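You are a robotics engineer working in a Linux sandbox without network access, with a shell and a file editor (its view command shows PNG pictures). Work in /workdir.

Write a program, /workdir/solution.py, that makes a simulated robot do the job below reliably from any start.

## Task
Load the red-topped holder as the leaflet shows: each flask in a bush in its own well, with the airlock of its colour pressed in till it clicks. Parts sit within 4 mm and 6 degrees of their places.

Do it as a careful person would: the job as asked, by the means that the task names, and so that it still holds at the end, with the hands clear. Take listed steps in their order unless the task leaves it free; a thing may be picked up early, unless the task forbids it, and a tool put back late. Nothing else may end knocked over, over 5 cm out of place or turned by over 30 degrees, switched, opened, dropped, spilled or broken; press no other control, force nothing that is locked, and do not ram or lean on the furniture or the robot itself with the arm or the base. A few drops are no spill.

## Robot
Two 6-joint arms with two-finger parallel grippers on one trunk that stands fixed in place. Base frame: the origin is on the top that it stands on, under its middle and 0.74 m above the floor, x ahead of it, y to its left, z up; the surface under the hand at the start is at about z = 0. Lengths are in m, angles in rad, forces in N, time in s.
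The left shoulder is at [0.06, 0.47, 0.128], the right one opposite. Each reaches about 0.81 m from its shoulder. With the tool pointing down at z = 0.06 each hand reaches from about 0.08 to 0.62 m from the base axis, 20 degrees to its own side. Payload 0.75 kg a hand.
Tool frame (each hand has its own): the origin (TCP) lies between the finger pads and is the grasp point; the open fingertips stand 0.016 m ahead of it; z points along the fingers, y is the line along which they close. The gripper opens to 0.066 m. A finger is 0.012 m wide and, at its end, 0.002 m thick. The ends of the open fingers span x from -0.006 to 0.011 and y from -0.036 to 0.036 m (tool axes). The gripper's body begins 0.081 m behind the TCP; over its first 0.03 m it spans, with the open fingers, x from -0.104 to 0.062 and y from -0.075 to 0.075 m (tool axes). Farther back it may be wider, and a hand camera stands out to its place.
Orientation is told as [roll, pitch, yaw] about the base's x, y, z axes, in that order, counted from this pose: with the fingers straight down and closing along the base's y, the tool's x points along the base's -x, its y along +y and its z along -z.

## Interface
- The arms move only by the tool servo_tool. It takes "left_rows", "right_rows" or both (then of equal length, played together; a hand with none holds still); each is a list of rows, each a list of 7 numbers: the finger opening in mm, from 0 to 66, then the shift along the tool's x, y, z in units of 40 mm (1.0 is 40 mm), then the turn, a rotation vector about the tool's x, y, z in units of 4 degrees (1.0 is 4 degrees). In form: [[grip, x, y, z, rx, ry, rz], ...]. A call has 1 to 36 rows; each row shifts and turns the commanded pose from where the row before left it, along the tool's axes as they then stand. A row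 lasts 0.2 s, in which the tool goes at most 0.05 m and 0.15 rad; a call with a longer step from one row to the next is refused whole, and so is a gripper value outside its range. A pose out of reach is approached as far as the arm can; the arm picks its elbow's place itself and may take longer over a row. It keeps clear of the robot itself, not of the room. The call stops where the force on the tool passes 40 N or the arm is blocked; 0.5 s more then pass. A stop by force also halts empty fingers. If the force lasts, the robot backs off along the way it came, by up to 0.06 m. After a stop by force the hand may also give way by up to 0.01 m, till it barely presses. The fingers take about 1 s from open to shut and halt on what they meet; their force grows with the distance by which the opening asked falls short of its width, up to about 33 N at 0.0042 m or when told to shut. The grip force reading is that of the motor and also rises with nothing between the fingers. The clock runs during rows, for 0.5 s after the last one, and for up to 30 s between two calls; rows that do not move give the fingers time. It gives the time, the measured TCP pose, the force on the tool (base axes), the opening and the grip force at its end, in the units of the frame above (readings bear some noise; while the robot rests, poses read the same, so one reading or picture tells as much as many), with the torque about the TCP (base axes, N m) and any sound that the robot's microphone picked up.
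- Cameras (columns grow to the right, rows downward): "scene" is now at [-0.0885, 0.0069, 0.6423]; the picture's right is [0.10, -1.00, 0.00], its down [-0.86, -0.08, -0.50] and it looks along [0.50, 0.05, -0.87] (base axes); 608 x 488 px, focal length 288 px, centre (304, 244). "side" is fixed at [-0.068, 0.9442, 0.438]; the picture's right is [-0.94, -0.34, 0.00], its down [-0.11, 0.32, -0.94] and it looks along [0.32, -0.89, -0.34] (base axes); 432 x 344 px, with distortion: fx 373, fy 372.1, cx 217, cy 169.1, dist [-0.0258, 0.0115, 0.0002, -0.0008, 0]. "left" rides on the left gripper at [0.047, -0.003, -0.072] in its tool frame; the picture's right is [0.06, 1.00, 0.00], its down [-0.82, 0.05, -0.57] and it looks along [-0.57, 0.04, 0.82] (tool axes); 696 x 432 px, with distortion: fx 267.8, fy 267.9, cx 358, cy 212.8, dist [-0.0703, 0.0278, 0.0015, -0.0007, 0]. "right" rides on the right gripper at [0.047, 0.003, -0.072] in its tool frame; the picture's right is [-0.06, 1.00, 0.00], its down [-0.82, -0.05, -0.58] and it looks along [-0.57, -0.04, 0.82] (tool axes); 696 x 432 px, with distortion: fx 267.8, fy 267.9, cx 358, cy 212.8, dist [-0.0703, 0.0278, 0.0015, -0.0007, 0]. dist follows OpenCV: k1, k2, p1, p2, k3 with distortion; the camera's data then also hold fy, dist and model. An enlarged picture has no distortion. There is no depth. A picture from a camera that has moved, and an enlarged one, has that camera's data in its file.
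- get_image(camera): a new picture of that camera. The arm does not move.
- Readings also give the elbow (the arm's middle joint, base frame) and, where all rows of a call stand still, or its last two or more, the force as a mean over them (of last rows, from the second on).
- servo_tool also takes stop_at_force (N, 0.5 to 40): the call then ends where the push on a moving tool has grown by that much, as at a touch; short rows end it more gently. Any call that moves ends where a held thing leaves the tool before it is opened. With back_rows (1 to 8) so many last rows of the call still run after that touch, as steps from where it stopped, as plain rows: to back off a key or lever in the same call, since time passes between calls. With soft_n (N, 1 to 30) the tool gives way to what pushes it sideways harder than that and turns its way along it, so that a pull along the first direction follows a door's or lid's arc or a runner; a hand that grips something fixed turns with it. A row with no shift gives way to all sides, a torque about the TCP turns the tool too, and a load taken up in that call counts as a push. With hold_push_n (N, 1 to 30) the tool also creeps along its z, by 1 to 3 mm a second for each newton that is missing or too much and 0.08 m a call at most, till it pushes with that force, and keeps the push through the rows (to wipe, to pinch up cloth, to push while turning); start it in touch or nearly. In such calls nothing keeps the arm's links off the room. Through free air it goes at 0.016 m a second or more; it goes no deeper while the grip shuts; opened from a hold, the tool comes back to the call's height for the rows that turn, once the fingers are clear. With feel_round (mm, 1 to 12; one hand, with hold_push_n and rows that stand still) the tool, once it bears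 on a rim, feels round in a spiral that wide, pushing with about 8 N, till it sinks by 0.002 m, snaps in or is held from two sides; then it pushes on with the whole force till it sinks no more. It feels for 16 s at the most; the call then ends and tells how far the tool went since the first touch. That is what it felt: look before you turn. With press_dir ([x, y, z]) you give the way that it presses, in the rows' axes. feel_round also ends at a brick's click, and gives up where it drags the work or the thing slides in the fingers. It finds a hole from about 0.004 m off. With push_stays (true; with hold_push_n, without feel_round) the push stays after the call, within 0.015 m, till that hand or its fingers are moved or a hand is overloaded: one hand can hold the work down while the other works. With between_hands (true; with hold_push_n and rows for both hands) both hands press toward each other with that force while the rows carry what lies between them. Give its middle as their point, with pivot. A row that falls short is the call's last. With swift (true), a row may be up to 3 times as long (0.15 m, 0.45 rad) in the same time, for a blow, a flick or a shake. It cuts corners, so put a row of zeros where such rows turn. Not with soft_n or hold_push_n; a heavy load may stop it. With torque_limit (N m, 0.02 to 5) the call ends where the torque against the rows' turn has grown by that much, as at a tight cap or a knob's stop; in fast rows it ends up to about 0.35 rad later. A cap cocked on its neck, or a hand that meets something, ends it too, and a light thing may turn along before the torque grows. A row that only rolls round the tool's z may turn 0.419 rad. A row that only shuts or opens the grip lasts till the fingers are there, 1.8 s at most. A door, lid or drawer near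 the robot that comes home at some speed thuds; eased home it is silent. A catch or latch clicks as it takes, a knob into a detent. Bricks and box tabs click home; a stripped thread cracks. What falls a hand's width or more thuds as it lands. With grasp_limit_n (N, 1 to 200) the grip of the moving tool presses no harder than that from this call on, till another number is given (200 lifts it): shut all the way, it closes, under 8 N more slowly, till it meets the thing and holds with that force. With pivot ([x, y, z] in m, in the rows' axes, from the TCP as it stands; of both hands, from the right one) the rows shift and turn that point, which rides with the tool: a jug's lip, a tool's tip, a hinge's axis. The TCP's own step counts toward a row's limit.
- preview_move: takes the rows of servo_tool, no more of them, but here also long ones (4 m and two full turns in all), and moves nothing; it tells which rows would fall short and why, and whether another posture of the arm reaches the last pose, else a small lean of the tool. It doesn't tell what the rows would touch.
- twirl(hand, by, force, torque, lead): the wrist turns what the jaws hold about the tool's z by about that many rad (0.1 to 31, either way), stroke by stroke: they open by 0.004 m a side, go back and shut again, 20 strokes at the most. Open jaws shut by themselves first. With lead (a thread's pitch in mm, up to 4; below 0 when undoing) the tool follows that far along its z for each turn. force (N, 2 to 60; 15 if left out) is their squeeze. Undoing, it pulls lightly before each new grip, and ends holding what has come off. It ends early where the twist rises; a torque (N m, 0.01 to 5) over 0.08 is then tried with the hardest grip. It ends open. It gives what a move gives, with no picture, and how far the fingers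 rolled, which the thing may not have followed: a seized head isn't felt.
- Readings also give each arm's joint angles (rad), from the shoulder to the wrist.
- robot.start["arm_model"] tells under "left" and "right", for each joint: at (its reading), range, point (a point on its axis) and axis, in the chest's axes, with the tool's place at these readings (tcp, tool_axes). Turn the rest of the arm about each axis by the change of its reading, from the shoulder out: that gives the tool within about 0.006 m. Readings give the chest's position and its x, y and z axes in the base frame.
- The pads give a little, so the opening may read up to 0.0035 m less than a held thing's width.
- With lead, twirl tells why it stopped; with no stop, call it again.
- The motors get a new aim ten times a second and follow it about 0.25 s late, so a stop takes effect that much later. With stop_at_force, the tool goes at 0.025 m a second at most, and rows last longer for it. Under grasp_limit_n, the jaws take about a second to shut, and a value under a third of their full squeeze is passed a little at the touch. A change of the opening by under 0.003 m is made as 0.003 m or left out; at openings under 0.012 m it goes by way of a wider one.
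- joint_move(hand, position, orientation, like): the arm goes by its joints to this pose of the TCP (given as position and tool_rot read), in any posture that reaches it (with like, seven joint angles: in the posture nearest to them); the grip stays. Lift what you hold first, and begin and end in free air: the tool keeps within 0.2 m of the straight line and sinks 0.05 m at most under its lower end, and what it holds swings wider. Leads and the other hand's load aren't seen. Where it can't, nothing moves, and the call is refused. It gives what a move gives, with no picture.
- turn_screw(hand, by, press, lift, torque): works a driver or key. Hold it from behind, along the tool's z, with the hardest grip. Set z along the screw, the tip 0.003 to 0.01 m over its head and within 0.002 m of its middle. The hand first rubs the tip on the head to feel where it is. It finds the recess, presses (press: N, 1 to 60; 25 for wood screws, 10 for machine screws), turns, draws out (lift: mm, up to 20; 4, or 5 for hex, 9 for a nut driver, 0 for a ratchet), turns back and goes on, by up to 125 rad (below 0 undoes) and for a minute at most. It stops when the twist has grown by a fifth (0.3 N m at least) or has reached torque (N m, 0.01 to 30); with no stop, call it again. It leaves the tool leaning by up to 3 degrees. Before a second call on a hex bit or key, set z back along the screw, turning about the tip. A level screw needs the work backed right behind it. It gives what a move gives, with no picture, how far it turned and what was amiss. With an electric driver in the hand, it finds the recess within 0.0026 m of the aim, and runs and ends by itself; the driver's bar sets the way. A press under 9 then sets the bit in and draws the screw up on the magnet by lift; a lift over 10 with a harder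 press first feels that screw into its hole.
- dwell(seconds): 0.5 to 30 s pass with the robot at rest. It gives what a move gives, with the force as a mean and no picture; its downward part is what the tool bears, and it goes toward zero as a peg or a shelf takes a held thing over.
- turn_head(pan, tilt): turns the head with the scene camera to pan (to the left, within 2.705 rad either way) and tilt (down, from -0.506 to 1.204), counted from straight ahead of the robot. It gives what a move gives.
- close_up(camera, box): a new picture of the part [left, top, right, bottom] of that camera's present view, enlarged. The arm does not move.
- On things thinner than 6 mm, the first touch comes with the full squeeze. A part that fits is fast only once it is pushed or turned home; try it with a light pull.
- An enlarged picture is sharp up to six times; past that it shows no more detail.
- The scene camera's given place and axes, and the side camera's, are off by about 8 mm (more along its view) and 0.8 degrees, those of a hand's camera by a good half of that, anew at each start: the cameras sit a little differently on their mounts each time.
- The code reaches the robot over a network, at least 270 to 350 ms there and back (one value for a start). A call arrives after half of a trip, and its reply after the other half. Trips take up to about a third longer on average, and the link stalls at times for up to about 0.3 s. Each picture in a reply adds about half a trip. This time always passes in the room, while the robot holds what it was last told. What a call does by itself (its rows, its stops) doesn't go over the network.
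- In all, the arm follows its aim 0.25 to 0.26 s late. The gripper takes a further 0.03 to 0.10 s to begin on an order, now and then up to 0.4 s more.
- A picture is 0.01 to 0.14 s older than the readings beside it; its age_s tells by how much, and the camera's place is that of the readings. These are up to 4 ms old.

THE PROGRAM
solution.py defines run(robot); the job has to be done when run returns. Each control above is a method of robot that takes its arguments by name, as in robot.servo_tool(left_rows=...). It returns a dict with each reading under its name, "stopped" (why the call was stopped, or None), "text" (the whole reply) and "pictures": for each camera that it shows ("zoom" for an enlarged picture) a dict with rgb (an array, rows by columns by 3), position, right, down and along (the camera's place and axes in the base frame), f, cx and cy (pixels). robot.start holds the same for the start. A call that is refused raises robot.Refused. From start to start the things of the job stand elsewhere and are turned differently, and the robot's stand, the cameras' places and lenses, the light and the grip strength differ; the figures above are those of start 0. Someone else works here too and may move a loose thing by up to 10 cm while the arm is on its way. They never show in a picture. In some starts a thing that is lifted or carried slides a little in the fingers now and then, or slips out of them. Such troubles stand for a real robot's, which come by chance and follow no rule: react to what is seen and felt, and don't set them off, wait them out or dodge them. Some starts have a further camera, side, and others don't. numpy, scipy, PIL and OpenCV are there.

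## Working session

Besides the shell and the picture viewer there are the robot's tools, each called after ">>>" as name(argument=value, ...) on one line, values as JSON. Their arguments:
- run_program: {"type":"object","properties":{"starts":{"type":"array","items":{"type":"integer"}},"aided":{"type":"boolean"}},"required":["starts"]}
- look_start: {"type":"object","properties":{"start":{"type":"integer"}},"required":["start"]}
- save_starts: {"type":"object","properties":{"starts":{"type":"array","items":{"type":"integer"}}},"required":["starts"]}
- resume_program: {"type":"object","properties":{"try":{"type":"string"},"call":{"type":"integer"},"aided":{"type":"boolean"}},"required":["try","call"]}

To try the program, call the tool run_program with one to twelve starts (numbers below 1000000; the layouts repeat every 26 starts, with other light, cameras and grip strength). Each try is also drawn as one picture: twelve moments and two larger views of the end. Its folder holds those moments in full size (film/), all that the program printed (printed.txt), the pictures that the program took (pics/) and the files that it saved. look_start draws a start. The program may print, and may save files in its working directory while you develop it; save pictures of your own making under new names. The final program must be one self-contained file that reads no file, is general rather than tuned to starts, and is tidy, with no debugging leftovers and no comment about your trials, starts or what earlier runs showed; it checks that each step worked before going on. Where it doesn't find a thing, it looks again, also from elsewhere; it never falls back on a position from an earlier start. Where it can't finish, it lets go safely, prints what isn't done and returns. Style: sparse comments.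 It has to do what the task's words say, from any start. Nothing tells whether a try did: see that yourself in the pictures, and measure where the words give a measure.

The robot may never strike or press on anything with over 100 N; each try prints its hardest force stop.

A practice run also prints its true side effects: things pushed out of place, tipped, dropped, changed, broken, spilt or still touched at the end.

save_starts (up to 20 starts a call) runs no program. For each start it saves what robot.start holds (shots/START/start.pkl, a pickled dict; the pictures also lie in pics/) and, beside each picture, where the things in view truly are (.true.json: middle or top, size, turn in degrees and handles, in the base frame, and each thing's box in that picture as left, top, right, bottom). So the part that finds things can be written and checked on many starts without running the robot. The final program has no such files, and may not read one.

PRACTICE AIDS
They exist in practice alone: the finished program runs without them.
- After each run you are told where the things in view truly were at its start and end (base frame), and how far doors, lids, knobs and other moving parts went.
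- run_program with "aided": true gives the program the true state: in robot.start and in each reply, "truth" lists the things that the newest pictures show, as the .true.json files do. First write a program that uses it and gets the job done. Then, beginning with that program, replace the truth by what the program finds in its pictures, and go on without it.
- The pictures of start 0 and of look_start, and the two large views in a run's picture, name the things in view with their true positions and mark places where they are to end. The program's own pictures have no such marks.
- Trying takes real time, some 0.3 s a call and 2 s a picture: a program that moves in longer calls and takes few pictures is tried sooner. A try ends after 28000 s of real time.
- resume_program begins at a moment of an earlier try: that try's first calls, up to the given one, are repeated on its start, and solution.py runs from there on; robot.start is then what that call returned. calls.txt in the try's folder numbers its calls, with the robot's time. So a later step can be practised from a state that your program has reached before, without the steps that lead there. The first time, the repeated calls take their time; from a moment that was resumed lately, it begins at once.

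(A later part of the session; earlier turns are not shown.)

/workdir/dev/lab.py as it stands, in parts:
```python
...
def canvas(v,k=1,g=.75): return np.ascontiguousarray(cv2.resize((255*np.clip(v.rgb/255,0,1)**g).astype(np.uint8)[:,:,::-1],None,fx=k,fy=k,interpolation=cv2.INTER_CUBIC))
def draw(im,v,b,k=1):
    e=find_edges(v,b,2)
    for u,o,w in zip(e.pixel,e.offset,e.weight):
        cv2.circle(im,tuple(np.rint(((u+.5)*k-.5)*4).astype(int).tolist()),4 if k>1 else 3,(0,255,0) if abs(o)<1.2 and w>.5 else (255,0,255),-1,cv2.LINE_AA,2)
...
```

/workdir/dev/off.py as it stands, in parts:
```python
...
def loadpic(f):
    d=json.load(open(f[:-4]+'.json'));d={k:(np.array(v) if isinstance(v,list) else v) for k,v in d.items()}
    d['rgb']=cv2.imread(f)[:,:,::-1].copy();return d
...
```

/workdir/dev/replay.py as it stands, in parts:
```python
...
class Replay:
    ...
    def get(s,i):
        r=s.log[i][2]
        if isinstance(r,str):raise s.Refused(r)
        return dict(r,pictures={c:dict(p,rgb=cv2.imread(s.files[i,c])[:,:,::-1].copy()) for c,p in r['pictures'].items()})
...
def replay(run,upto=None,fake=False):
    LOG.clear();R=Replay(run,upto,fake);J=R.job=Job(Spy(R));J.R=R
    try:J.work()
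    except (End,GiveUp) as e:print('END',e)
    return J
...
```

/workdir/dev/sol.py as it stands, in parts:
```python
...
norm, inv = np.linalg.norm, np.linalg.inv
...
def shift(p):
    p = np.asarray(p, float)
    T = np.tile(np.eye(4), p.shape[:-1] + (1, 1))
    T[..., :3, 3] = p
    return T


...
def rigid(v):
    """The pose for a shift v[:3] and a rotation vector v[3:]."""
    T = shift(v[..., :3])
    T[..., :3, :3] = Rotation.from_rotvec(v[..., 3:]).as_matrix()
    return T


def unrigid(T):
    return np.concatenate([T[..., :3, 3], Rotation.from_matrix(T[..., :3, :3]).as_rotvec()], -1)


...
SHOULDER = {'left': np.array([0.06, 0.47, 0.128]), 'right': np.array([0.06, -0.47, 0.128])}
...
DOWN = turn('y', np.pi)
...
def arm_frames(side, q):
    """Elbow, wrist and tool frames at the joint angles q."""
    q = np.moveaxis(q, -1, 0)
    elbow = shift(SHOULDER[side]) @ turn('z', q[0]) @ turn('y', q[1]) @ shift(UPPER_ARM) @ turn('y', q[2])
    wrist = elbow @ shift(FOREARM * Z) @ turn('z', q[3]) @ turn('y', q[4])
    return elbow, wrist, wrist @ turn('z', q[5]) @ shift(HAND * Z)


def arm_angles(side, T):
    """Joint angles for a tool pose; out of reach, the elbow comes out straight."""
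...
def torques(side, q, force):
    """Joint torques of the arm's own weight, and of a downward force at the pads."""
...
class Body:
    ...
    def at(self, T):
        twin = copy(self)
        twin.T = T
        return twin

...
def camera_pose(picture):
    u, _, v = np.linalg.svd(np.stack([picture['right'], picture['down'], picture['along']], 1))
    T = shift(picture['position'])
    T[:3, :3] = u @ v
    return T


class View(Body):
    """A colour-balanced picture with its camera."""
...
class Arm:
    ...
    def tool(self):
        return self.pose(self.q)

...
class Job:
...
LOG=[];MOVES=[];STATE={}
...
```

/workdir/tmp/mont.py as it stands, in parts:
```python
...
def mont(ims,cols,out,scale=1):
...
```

```bash
cd /workdir && tail -58 tmp/o | grep -vE 'gripped|at grasp'; python3 - <<'EOF'
import pickle,numpy as np
np.set_printoptions(precision=1,suppress=True,linewidth=220,formatter={'float':lambda x:'%5.1f'%x})
L,M=pickle.load(open('/workdir/runs/009_start0/log.pkl','rb'))
for m in M:
    if 55<=m['n']<=59 or 110<=m['n']<=115 or 241<=m['n']<=246 or 261<=m['n']<=265:
        print(m['n'],'ask',(m['path'][-1]-m['start'])*1e3,'over',(m['q']-m['path'][-1])*1e3,'lag',(m['cmd']-m['q'])*1e3)
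EOF
```

```text
[294 456] vantage [0. 0. 0.] 100.00 100.00
[296 461] load yellow airlock 0.92 [ 0.1 -0.2 -0.3 -3.6 1.1 1.1] T [-0.2 0.6 -1.4] tilt 1
[296 461] aim False 0.74 0.71 0.74 [-0. 0.4 -0.2]
[298 464] over [-0.1 0.4 20.4] [ 1.2 2.9 -1.4]
[299 466] in [-0.2 0.7 7.2] [3.7 7. 1.8]
[300 467] press 8 [-1.3 -3.3 2.9] 0.89 [2.7 3.9 1.2]
[300 468] !! servo_tool None snap
[301 468] press 15 [-3. -7.9 -0.3] 1.69 [ 2.8 6.1 11.7]
[312 479] === carry blue airlock left [ 127.5 -165.9 -0. ] -> [349.4 49.5 120. ] cost 0.59 0.17 tilt 0.42 [-83.1 46.1 50.3 -2.5 59.1 -1.8]
[314 488] spot blue airlock 0.92 [-0.3 -1.2 -1.9] 0.23 T [-0.9 -1.1 -2.4] tilt 0
[319 495] load blue airlock 0.85 [ -0.9 0.2 0.7 -3.7 -100.1 1.4] T [ 0.1 -6.1 -2. ] tilt 0
[319 495] vantage [0. 0. 0.] 100.00 100.00
[321 500] load blue airlock 0.95 [ 1.4 -0.2 -2.5 2.1 106.5 -0.8] T [-0.1 -1.2 -1.1] tilt 6
[321 500] aim False 0.52 0.87 0.43 [ 0. -0.3 0.5]
[324 505] over [ 0.2 -0.3 18.1] [-1. -0.5 2.1]
[325 507] in [-0.2 -0.3 4.8] [ 1.3 -0.3 2. ]
[325 508] !! servo_tool None snap
[326 508] press 8 [-2. 1. -0.7] 0.83 [ 4.4 -3.8 15.1]
[337 518] === carry green airlock right [ 96.9 -227.6 -0. ] -> [265.5 -33. 120. ] cost 0.09 0.02 tilt 0.30 [ 80.6 -24.8 146.5 1.8 42.6 13.6]
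[339 525] spot green airlock 0.97 [ 1.1 1.3 -1.9] 0.32 T [ 1. 1.5 -2.4] tilt 0
[344 532] load green airlock 0.92 [ -0.7 -0.4 -1.3 -12.5 -2.9 3.8] T [ 0.5 1.3 -0.9] tilt 1
[344 532] vantage [0. 0. 0.] 100.00 100.00
[346 537] load green airlock 0.95 [ 0. 0. 0. -1.1 1.4 0.3] T [ 0.8 0.7 -1.2] tilt 0
[346 537] aim False 0.44 0.87 0.80 [ 0.6 0.6 -0.3]
[349 541] over [-0.2 0.4 19.4] [-2.3 -4.2 -2.4]
[350 543] in [0.1 1.7 7.5] [-0.9 0.7 2. ]
[351 544] press 8 [-0.5 -0.1 0.1] 0.82 [0.8 1.8 8.4]
[351 545] !! servo_tool None snap
[352 545] press 15 [-0.3 -0.7 -1. ] 0.89 [ 1.6 2.9 21.5]
[363 555] === carry red airlock right [ 317.5 -480.2 -0. ] -> [ 100. -120. 0.] cost 4.51 0.02 tilt 0.30 [ -2.8 -20.1 143.2 1.7 41.6 14.4]
[365 562] spot red airlock 0.96 [ 3. -2.1 -2.2] 0.31 T [ 2.4 -1.2 -2.7] tilt 0
[371 571] load red airlock 0.87 [ -1.4 -0.4 0.2 23.6 -106.9 -5.7] T [ 6.7 -3.4 -2.2] tilt 0
[373 576] load red airlock 0.85 [ -0. 0.3 0.4 -16.8 -36.5 2.9] T [ 2.5 7. -3.3] tilt 7
[374 578] down 6 [ 98.6 -119.4 5.4] [ 0. -1.1 1.5]
[375 580] down 0 [ 100.5 -120.6 0.1] [-0.3 0.8 1.3]
[376 581] down -3 [ 100.2 -120.6 -2.5] [ 0.2 -0.3 1.5]
[377 582] down -6 [ 100.3 -119.1 -3. ] [ 0.3 -1.2 8.9]
[388 592] track red airlock 0.11 [ 0.4 -1.5 -0. ] T [ 4.8 10.8 -0.5] tilt 0
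[388 592] === carry red airlock left [ 95.4 -130.6 -0. ] -> [351.4 135.1 120. ] cost 0.02 0.00 tilt 0.30 [-86.1 41.7 56.7 -1.5 63.9 -5.1]
[390 602] spot red airlock 0.96 [-0.4 -0.7 -2.2] 4.89 T [-0.3 -2.9 -2.6] tilt 0
[395 609] load red airlock 0.90 [-0.3 0.1 0.3 13.6 -4.9 -4.1] T [ 0.5 -5.2 -1.8] tilt 1
[395 609] vantage [0. 0. 0.] 96.00 96.00
[397 614] load red airlock 0.94 [ 0.4 -0. -1.5 6.8 99.4 -2.5] T [-0. -1.2 -0.3] tilt 6
[397 614] aim False 0.56 0.69 0.46 [ 0.1 -0.3 0.8]
[399 618] over [ 0.3 -0.2 19.1] [ 2.5 -3.8 0.6]
[400 620] in [-0.3 -0.5 5. ] [ 0.9 -0.1 1.6]
[400 621] !! servo_tool None snap
[401 621] press 8 [-0.9 1.7 -1. ] 0.43 [ 2.2 -2.7 15.6]
The holder is loaded.
[412 631] cpu 33.82 wall 1205.64
55 ask [ -4.5   6.5  19.5   3.1 -26.8  -1.9] over [  0.6  -5.3  14.7  -1.5 -10.3  -3.5] lag [ -3.1  -1.4 -15.7   3.2   5.1   0.6]
56 ask [ -0.6   5.3 -14.7   1.5  10.3   3.5] over [ -2.8   0.2   5.5   5.0  -3.9  -2.4] lag [ -0.2  -2.1 -24.5  -1.9  10.8   5.9]
57 ask [  2.8  -0.2  -5.5  -5.0   3.9   2.4] over [  2.5   6.3 -13.1  -8.1   9.2   6.5] lag [  1.1  -8.6 -11.0   3.5   1.5  -0.7]
58 ask [ -2.5  -6.3  13.1   8.1  -9.2  -6.5] over [  1.1   3.1  -6.8  -1.8   6.9   4.9] lag [ -2.0 -54.3   1.1   3.8  -7.7  -6.0]
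59 ask [ -1.0   2.1  40.9   1.9 -46.2  -5.2] over [  2.0   0.0  -1.3  -0.5  -2.2   0.3] lag [ -4.1  -8.5   2.0   4.3  -4.9  -6.1]
110 ask [  8.5   8.6  29.2   2.0 -44.3   5.5] over [ -1.4   2.2  -8.1   0.0  15.7  -1.8] lag [  2.4  -9.5  10.5   4.4 -17.1   0.2]
111 ask [  1.4  -2.2   8.1  -0.0 -15.7   1.8] over [  1.8  -4.0   6.6   1.6  -2.8  -2.7] lag [  0.6 -45.2   3.2   3.0  -9.4   2.9]
112 ask [ -1.8   4.0  -6.6  -1.6   2.8   2.7] over [  2.5  -3.8   5.4   0.5  -4.5   4.0] lag [ -3.5  -4.7 -10.0  -0.1   1.2  -1.1]
113 ask [ -2.5   3.8  -5.4  -0.5   4.5  -4.0] over [  2.1   1.5  -4.1  -1.4   1.8   4.6] lag [ -5.5  -6.4  -5.6   1.2  -1.0  -7.7]
114 ask [ -2.1  -1.5   4.1   1.4  -1.8  -4.6] over [ -0.0   0.4  -3.9   1.4   1.9  -0.0] lag [ -5.4 -46.4   9.3   2.2 -11.4  -7.4]
115 ask [  0.1  10.3  30.6  -1.4 -39.3  -0.0] over [ -0.1  -4.8  12.2  -0.7  -9.4  -4.9] lag [ -5.2  -1.4  -3.1   1.2  -1.8  -2.5]
241 ask [ -0.2  -1.1  32.6  -0.1 -30.8  -4.4] over [ -1.8  -0.5  -4.3   1.3   1.2   2.4] lag [ -0.9 -53.8   4.5  -1.4  -7.1  -4.9]
242 ask [  1.8   0.5   4.3  -1.3  -1.2  -2.4] over [  1.6   0.0  -0.9  -7.0   4.4  -4.1] lag [  3.4 -53.9   5.0  -0.3 -11.3  -0.5]
243 ask [ -1.6  -0.0   0.9   7.0  -4.4   4.1] over [ -1.3  -1.5   6.3   1.1  -3.5  -0.2] lag [  0.1 -52.4  -1.4  -0.9  -7.4   2.0]
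244 ask [  1.3   1.5  -6.3  -1.1   3.5   0.2] over [  0.2  -3.2   3.5   0.7   1.1   1.3] lag [  3.6  -8.4 -14.1  -3.0   0.7   0.9]
245 ask [ -0.2   3.2  -3.5  -0.7  -1.1  -1.3] over [  1.6  -2.9   3.0  -1.5 -10.5   0.1] lag [  2.1  -5.8 -16.9  -1.6   2.8  -1.4]
246 ask [ -1.6   2.7  40.7   2.1 -33.0  -2.0] over [  0.3   2.1   1.1  -0.7   4.9   1.3] lag [ -0.8  -8.3  -2.1   0.8  -5.6  -2.9]
261 ask [ -5.6  66.5   1.7  -1.2 -67.8  -7.1] over [ -3.6   1.5   1.8   0.5   1.2  -9.0] lag [ -0.1  -8.5   2.2  -6.5  -9.2   3.8]
262 ask [  3.6  -1.5  -1.8  -0.5  -1.2   9.0] over [  1.3  -0.4 -13.5  -6.3   2.0   8.4] lag [  4.2 -49.9   1.8  -0.2 -11.0   0.5]
263 ask [ -1.3   0.4  13.5   6.3  -2.0  -8.4] over [  2.9  -5.2   1.8  -5.0  -6.6   8.6] lag [ -3.5 -44.8   4.5   5.6  -4.2  -8.0]
264 ask [ -2.9   5.2  -1.8   5.0   6.6  -8.6] over [ -2.4   0.2   0.4   7.2   0.0  -9.4] lag [ -0.8  -7.8  -5.0  -1.8   0.3   2.1]
265 ask [  1.7  54.4   0.2  -7.3 -55.3   9.3] over [  0.4  -2.8   7.7   2.3   0.4  -1.3] lag [  3.8  -5.2  -2.0  -4.8  -5.3   4.4]
```

```bash
cd /workdir && cat > dev/c1.py <<'EOF'
from lab import *
np.set_printoptions(precision=1,suppress=True,linewidth=220,formatter={'float':lambda x:'%5.1f'%x})
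M=sum((pickle.load(open(f,'rb'))[1] for f in glob.glob('/workdir/runs/%s*/log.pkl'%sys.argv[1])),[])
M=[m for m in M if not m['push'] and abs(m['F'][2])<5 and m['way'].any()]
for name,sel in(('long',lambda m:len(m['path'])>9),('short',lambda m:1<len(m['path'])<=9),('nudge',lambda m:len(m['path'])==1)):
    S=[m for m in M if sel(m)];print(name,len(S),'rms err mm',np.sqrt(np.mean([m['err']**2 for m in S],0))*1e3)
    lag=np.array([m['cmd']-m['q'] for m in S])*1e3;way=np.array([m['way'] for m in S]);G=np.array([torques(m['side'],m['q'],1.*(m['load']=='flask')) for m in S])
    print(' over*way mean',np.mean([(m['q']-m['path'][-1])*m['way'] for m in S],0)*1e3,'sd',np.std([(m['q']-m['path'][-1]) for m in S],0)*1e3)
    R=[]
    for j in range(6):
        A=np.c_[np.ones(len(S)),G[:,0,j],G[:,1,j],way];x=np.linalg.solve(A.T@A+.01*np.eye(9),A.T@lag[:,j]);R.append(lag[:,j]-A@x);print('  ',j,x,'res %.1f'%R[-1].std())
    print(np.corrcoef(R)[[1,2,3]]*10)
L=pickle.load(open(glob.glob('/workdir/runs/%s*/log.pkl'%sys.argv[1])[0],'rb'))[0]
for n in(55,110,262):print(np.array([v for k,v in L[n][1].items()][0])[:,1:]*[40,40,40,70,70,70],L[n][2]['t']-L[n-1][2].get('t',L[n-2][2]['t']))
EOF
python3 dev/c1.py 009
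```

```text
long 51 rms err mm [  1.3   1.0   1.9]
 over*way mean [  0.1   1.3   0.5   0.9  -1.6   1.7] sd [  4.1   5.0   5.6   3.2   4.7   5.4]
   0 [ -0.8   0.0   0.0   2.2   1.2   1.7   0.8   0.6  -0.2] res 3.0
   1 [ -1.9  -2.4 -36.3  -0.6  13.0  -1.2  -0.6  -0.4   0.5] res 3.9
   2 [  2.8  -2.5   9.3   0.8  -1.1   4.8  -0.5  -1.0   0.2] res 4.0
   3 [  0.3  -8.8   0.3   0.4  -0.6  -0.9   0.5  -0.3   0.2] res 1.8
   4 [  1.2 -12.0  -0.2   0.1   0.3   1.2  -0.5   4.8  -0.7] res 3.3
   5 [ -0.7  12.5   0.0  -0.8   1.3   1.4   0.3   1.0   1.0] res 3.9
[[ -0.3  10.0  -3.8  -0.9   4.5  -0.9]
 [  2.5  -3.8  10.0  -1.8  -7.1   2.3]
 [ -5.0  -0.9  -1.8  10.0   0.3  -5.4]]
short 96 rms err mm [  0.9   0.8   1.6]
 over*way mean [  0.6  -0.1  -0.2   1.3  -0.7   1.8] sd [  3.1   3.7   6.0   3.3   5.7   5.4]
   0 [  0.2   0.0   0.0   2.1   0.4   0.4   0.8   0.6   0.3] res 2.7
   1 [ -4.6  -2.8  -9.6   0.2  18.9  -2.3   1.0  -1.2  -0.2] res 4.4
   2 [  3.6  -2.9   0.5   0.3  -1.5   6.5   0.7  -1.8   1.2] res 4.7
   3 [ -0.6 -11.3  -4.7   0.4   0.1  -0.2   1.5  -0.2  -0.7] res 3.0
   4 [ -1.7   3.3 -22.6  -0.3   1.6   0.4  -0.6   6.9  -0.9] res 4.1
   5 [  0.4  50.4   0.1  -0.0   0.9   0.5   0.4   0.7   1.9] res 4.4
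[[ -0.5  10.0  -5.1   0.5   3.3  -0.4]
 [ -0.8  -5.1  10.0   0.1  -8.3  -1.0]
 [ -6.4   0.5   0.1  10.0   0.3  -7.0]]
nudge 42 rms err mm [  0.9   0.7   1.3]
 over*way mean [  0.7   0.6   0.9   1.3   0.7   0.9] sd [  1.8   2.6   5.8   3.6   4.9   3.9]
   0 [  0.2   0.0   0.0   2.2  -0.4  -0.8  -0.3   0.1   0.2] res 1.5
   1 [ -3.1  -3.1 -10.5   0.2  18.8  -0.3   1.0   0.6   1.2] res 3.3
   2 [  2.1  -1.9  -8.9   0.1  -2.3   3.9  -1.9  -1.9  -1.7] res 4.4
   3 [ -0.1  -8.4  -7.6   0.1   0.6   0.7   1.5  -0.3  -0.4] res 2.5
   4 [ -1.7  -1.6  13.3   0.2   1.2  -0.6   1.3   3.8   0.6] res 3.6
   5 [  0.1  -1.6   0.1   1.2  -0.9  -1.4   0.1   0.6   2.3] res 3.4
[[ -2.1  10.0  -4.6  -0.7   4.0   0.0]
 [ -2.5  -4.6  10.0   0.3  -8.5  -1.1]
 [ -5.0  -0.7   0.3  10.0  -1.1  -7.4]]
[[  0.6  -5.4   5.0   1.1  -1.7   9.2]
 [  0.5  -1.3   3.6  -0.3  -0.6   2.5]
 [  0.0   0.0   0.0  -0.0   0.0   0.0]] 2.0
[[ -0.5   1.5   5.1  -4.1  -2.3   1.4]
 [ -0.4   1.1   4.7  -0.5  -2.1   0.6]
 [ -0.3   0.7   3.2  -0.4  -1.4   0.4]
 [  0.0   0.0   0.0  -0.0  -0.0  -0.0]] 2.1999999999999886Traceback (most recent call last):
  File "/workdir/dev/c1.py", line 14, in <module>
    for n in(55,110,262):print(np.array([v for k,v in L[n][1].items()][0])[:,1:]*[40,40,40,70,70,70],L[n][2]['t']-L[n-1][2].get('t',L[n-2][2]['t']))
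                                                                                                                                    ~~~~~~~~~^^^^^
KeyError: 't'
```

```bash
cd /workdir && cat > dev/c2.py <<'EOF'
from lab import *
np.set_printoptions(precision=1,suppress=True,linewidth=220,formatter={'float':lambda x:'%5.1f'%x})
L,M=pickle.load(open('runs/009_start0/log.pkl','rb'))
def rd(r,s):return rigid(np.r_[r[s+'_position'],Rotation.from_euler('xyz',r[s+'_tool_rot']).as_rotvec()])@DOWN
def jq(r,s):return np.array(r[s+'_joint angles'])[[0,1,3,4,5,6]]*([-1,1,1,-1,1,-1] if s=='left' else 1)
for s in SHOULDER:
    A=[];B=[];C=[];D=[]
    for n,k,r in L:
        if s+'_position' in r:last=r
        if n=='get_image' and s in r['pictures']:
            c=camera_pose(r['pictures'][s]);a=rd(last,s);b=arm_frames(s,jq(last,s))[2];A.append(unrigid(inv(a)@c));B.append(unrigid(inv(b)@c));C.append(unrigid(inv(a)@b));D.append(jq(last,s)-arm_angles(s,a))
    print(s,'pose-cam',np.std(A,0)*1e3,'\n joints-cam',np.std(B,0)*1e3,'\n pose-joints',np.std(C,0)*1e3,np.mean(C,0)*1e3,'\n dq',np.mean(D,0)*1e3,np.std(D,0)*1e3)
for m in M:
    if 54<=m['n']<=59 or 110<=m['n']<=115 or 261<=m['n']<=265:
        q=jq(L[m['n']][2],m['side']);print(m['n'],m['way'].astype(int),'lag by joints',(m['cmd']-q)*1e3,'by pose',(m['cmd']-m['q'])*1e3)
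print([(i,n,r['right_position'],r['right_tool_rot']) for i,(n,k,r) in enumerate(L) if 128<i<142 and 'right_position' in r])
EOF
python3 dev/c2.py
```

```text
left pose-cam [  0.3   0.3   0.2   1.2   0.8   0.5] 
 joints-cam [  0.4   0.4   0.4   1.3   1.1   0.9] 
 pose-joints [  0.2   0.3   0.3   0.8   1.3   1.1] [  0.1   0.1  -0.1   0.1   0.8   0.7] 
 dq [  0.2   0.3  -0.7  -0.2   1.0   0.9] [  0.8   0.9   1.1   1.0   1.2   1.5]
right pose-cam [  0.4   0.5   0.4   0.8   0.8   0.8] 
 joints-cam [  0.4   0.6   0.5   1.1   1.1   1.0] 
 pose-joints [  0.3   0.3   0.3   0.9   1.2   0.9] [  0.0  -0.1  -0.1  -0.0   0.6  -0.9] 
 dq [ -0.2   0.1  -0.5  -0.0   0.7  -1.0] [  0.9   1.1   1.5   1.1   1.4   1.3]
55 [-1  1  1  1 -1 -1] lag by joints [ -2.8  -2.0 -14.9   4.1   4.7   2.0] by pose [ -3.1  -1.4 -15.7   3.2   5.1   0.6]
56 [-1  1 -1  1  1  1] lag by joints [ -0.3  -2.2 -23.9  -1.5   9.8   6.3] by pose [ -0.2  -2.1 -24.5  -1.9  10.8   5.9]
57 [ 1  1 -1 -1  1  1] lag by joints [  1.4  -7.6 -12.1   2.8   1.6   0.6] by pose [  1.1  -8.6 -11.0   3.5   1.5  -0.7]
58 [-1 -1  1  1 -1 -1] lag by joints [ -3.1 -54.5   3.3   4.4  -9.8  -4.3] by pose [ -2.0 -54.3   1.1   3.8  -7.7  -6.0]
59 [-1  1  1  1 -1 -1] lag by joints [ -4.2  -8.5   1.7   4.4  -5.5  -4.3] by pose [ -4.1  -8.5   2.0   4.3  -4.9  -6.1]
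110 [ 1  1  1  1 -1  1] lag by joints [  3.0  -9.0   9.7   3.3 -16.9   2.1] by pose [  2.4  -9.5  10.5   4.4 -17.1   0.2]
111 [ 1 -1  1  1 -1  1] lag by joints [ -0.5 -45.0   3.1   3.3 -10.7   1.8] by pose [  0.6 -45.2   3.2   3.0  -9.4   2.9]
112 [-1  1 -1 -1  1  1] lag by joints [ -4.0  -4.2  -9.3  -0.8   0.3  -0.6] by pose [ -3.5  -4.7 -10.0  -0.1   1.2  -1.1]
113 [-1  1 -1 -1  1 -1] lag by joints [ -6.4  -6.6  -7.3   2.6   0.4  -6.6] by pose [ -5.5  -6.4  -5.6   1.2  -1.0  -7.7]
114 [-1 -1  1  1 -1 -1] lag by joints [ -4.4 -47.7   9.8   2.4 -13.0  -6.8] by pose [ -5.4 -46.4   9.3   2.2 -11.4  -7.4]
115 [-1  1  1 -1 -1 -1] lag by joints [ -4.2  -2.2  -1.9   1.4  -3.1  -1.8] by pose [ -5.2  -1.4  -3.1   1.2  -1.8  -2.5]
261 [-1  1  1 -1 -1 -1] lag by joints [  0.9  -9.1   3.5  -6.4  -9.3   4.4] by pose [ -0.1  -8.5   2.2  -6.5  -9.2   3.8]
262 [ 1 -1 -1 -1 -1  1] lag by joints [  4.2 -50.4   2.0   0.1 -10.4   1.5] by pose [  4.2 -49.9   1.8  -0.2 -11.0   0.5]
263 [-1 -1  1  1 -1 -1] lag by joints [ -3.0 -45.1   4.0   3.3  -5.1  -4.7] by pose [ -3.5 -44.8   4.5   5.6  -4.2  -8.0]
264 [-1  1 -1  1  1 -1] lag by joints [ -0.6  -7.7  -4.9  -2.0  -1.0   2.3] by pose [ -0.8  -7.8  -5.0  -1.8   0.3   2.1]
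265 [ 1  1  1 -1 -1  1] lag by joints [  4.2  -6.4   1.0  -4.9  -8.5   4.5] by pose [  3.8  -5.2  -2.0  -4.8  -5.3   4.4]
[(130, 'servo_tool', [0.2597, -0.4935, 0.3184], [0.002, 0.004, 0.0]), (131, 'servo_tool', [0.2597, -0.4934, 0.3184], [0.002, 0.004, 0.0]), (132, 'servo_tool', [0.2597, -0.4934, 0.3184], [0.002, 0.004, 0.0]), (133, 'servo_tool', [0.2597, -0.4934, 0.3184], [0.002, 0.005, 0.0]), (134, 'servo_tool', [0.2597, -0.4934, 0.3184], [0.002, 0.005, 0.0]), (136, 'servo_tool', [0.2598, -0.4934, 0.3184], [0.002, 0.005, 0.0]), (138, 'servo_tool', [0.2598, -0.4934, 0.3184], [0.002, 0.005, 0.0]), (139, 'servo_tool', [0.2598, -0.4934, 0.3183], [0.002, 0.005, 0.0]), (140, 'servo_tool', [0.2598, -0.4934, 0.3183], [0.002, 0.005, 0.0]), (141, 'servo_tool', [0.2598, -0.4934, 0.3183], [0.002, 0.007, 0.0])]
```

```bash
cd /workdir && cat > dev/c3.py <<'EOF'
from replay import *
# collects the hand views of a run for offline work
tr=sol.trace;sol.trace=lambda *a:0
D=[];cl=Job.check_load;sp=Job.spot;am=Job.aim
def c(s,arm,view):
    b=arm.held;cl(s,arm,view);D.append(('load',len(LOG)-1,s.R.files[len(LOG)-1,arm.side],view.T,arm.tool,b,arm.held,STATE.get('truth')))
def p(s,arm,part):
    f=sp(s,arm,part);D.append(('spot',len(LOG)-1,s.R.files[len(LOG)-1,arm.side],arm.tool@arm.eye.T,arm.tool,part.at(part.T),f,STATE.get('truth')));return f
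def a(s,arm,goal,target,drift):
    d=am(s,arm,goal,target,drift);D.append(('aim',len(LOG)-1,s.R.files[len(LOG)-1,arm.side],arm.tool@arm.eye.T,arm.tool,arm.held,target.at(shift(d)@target.T),STATE.get('truth')));return d
Job.check_load=c;Job.spot=p;Job.aim=a
replay(sys.argv[1]);pickle.dump(D,open('tmp/hand_%s.pkl'%sys.argv[1],'wb'))
EOF
python3 dev/c3.py 009_start0 | tail -1; cat > dev/c4.py <<'EOF'
from lab import *
D=pickle.load(open('tmp/hand_009_start0.pkl','rb'));out=[]
for tag,n,f,C,T,a,b,tt in D:
    if (tag,n) in(('spot',260),('load',269),('load',273),('aim',296),('aim',321),('aim',346),('load',373),('spot',390)):
        v=View(loadpic(f),C);v.things=[a] if tag=='aim' else [];im=canvas(v,3);draw(im,v,b,3);out.append(im[0:720,830:1330])
mont(out,4,'tmp/a.png')
EOF
python3 dev/c4.py
```

```text
Trying again: the yellow airlock cannot go in as it is held.
```

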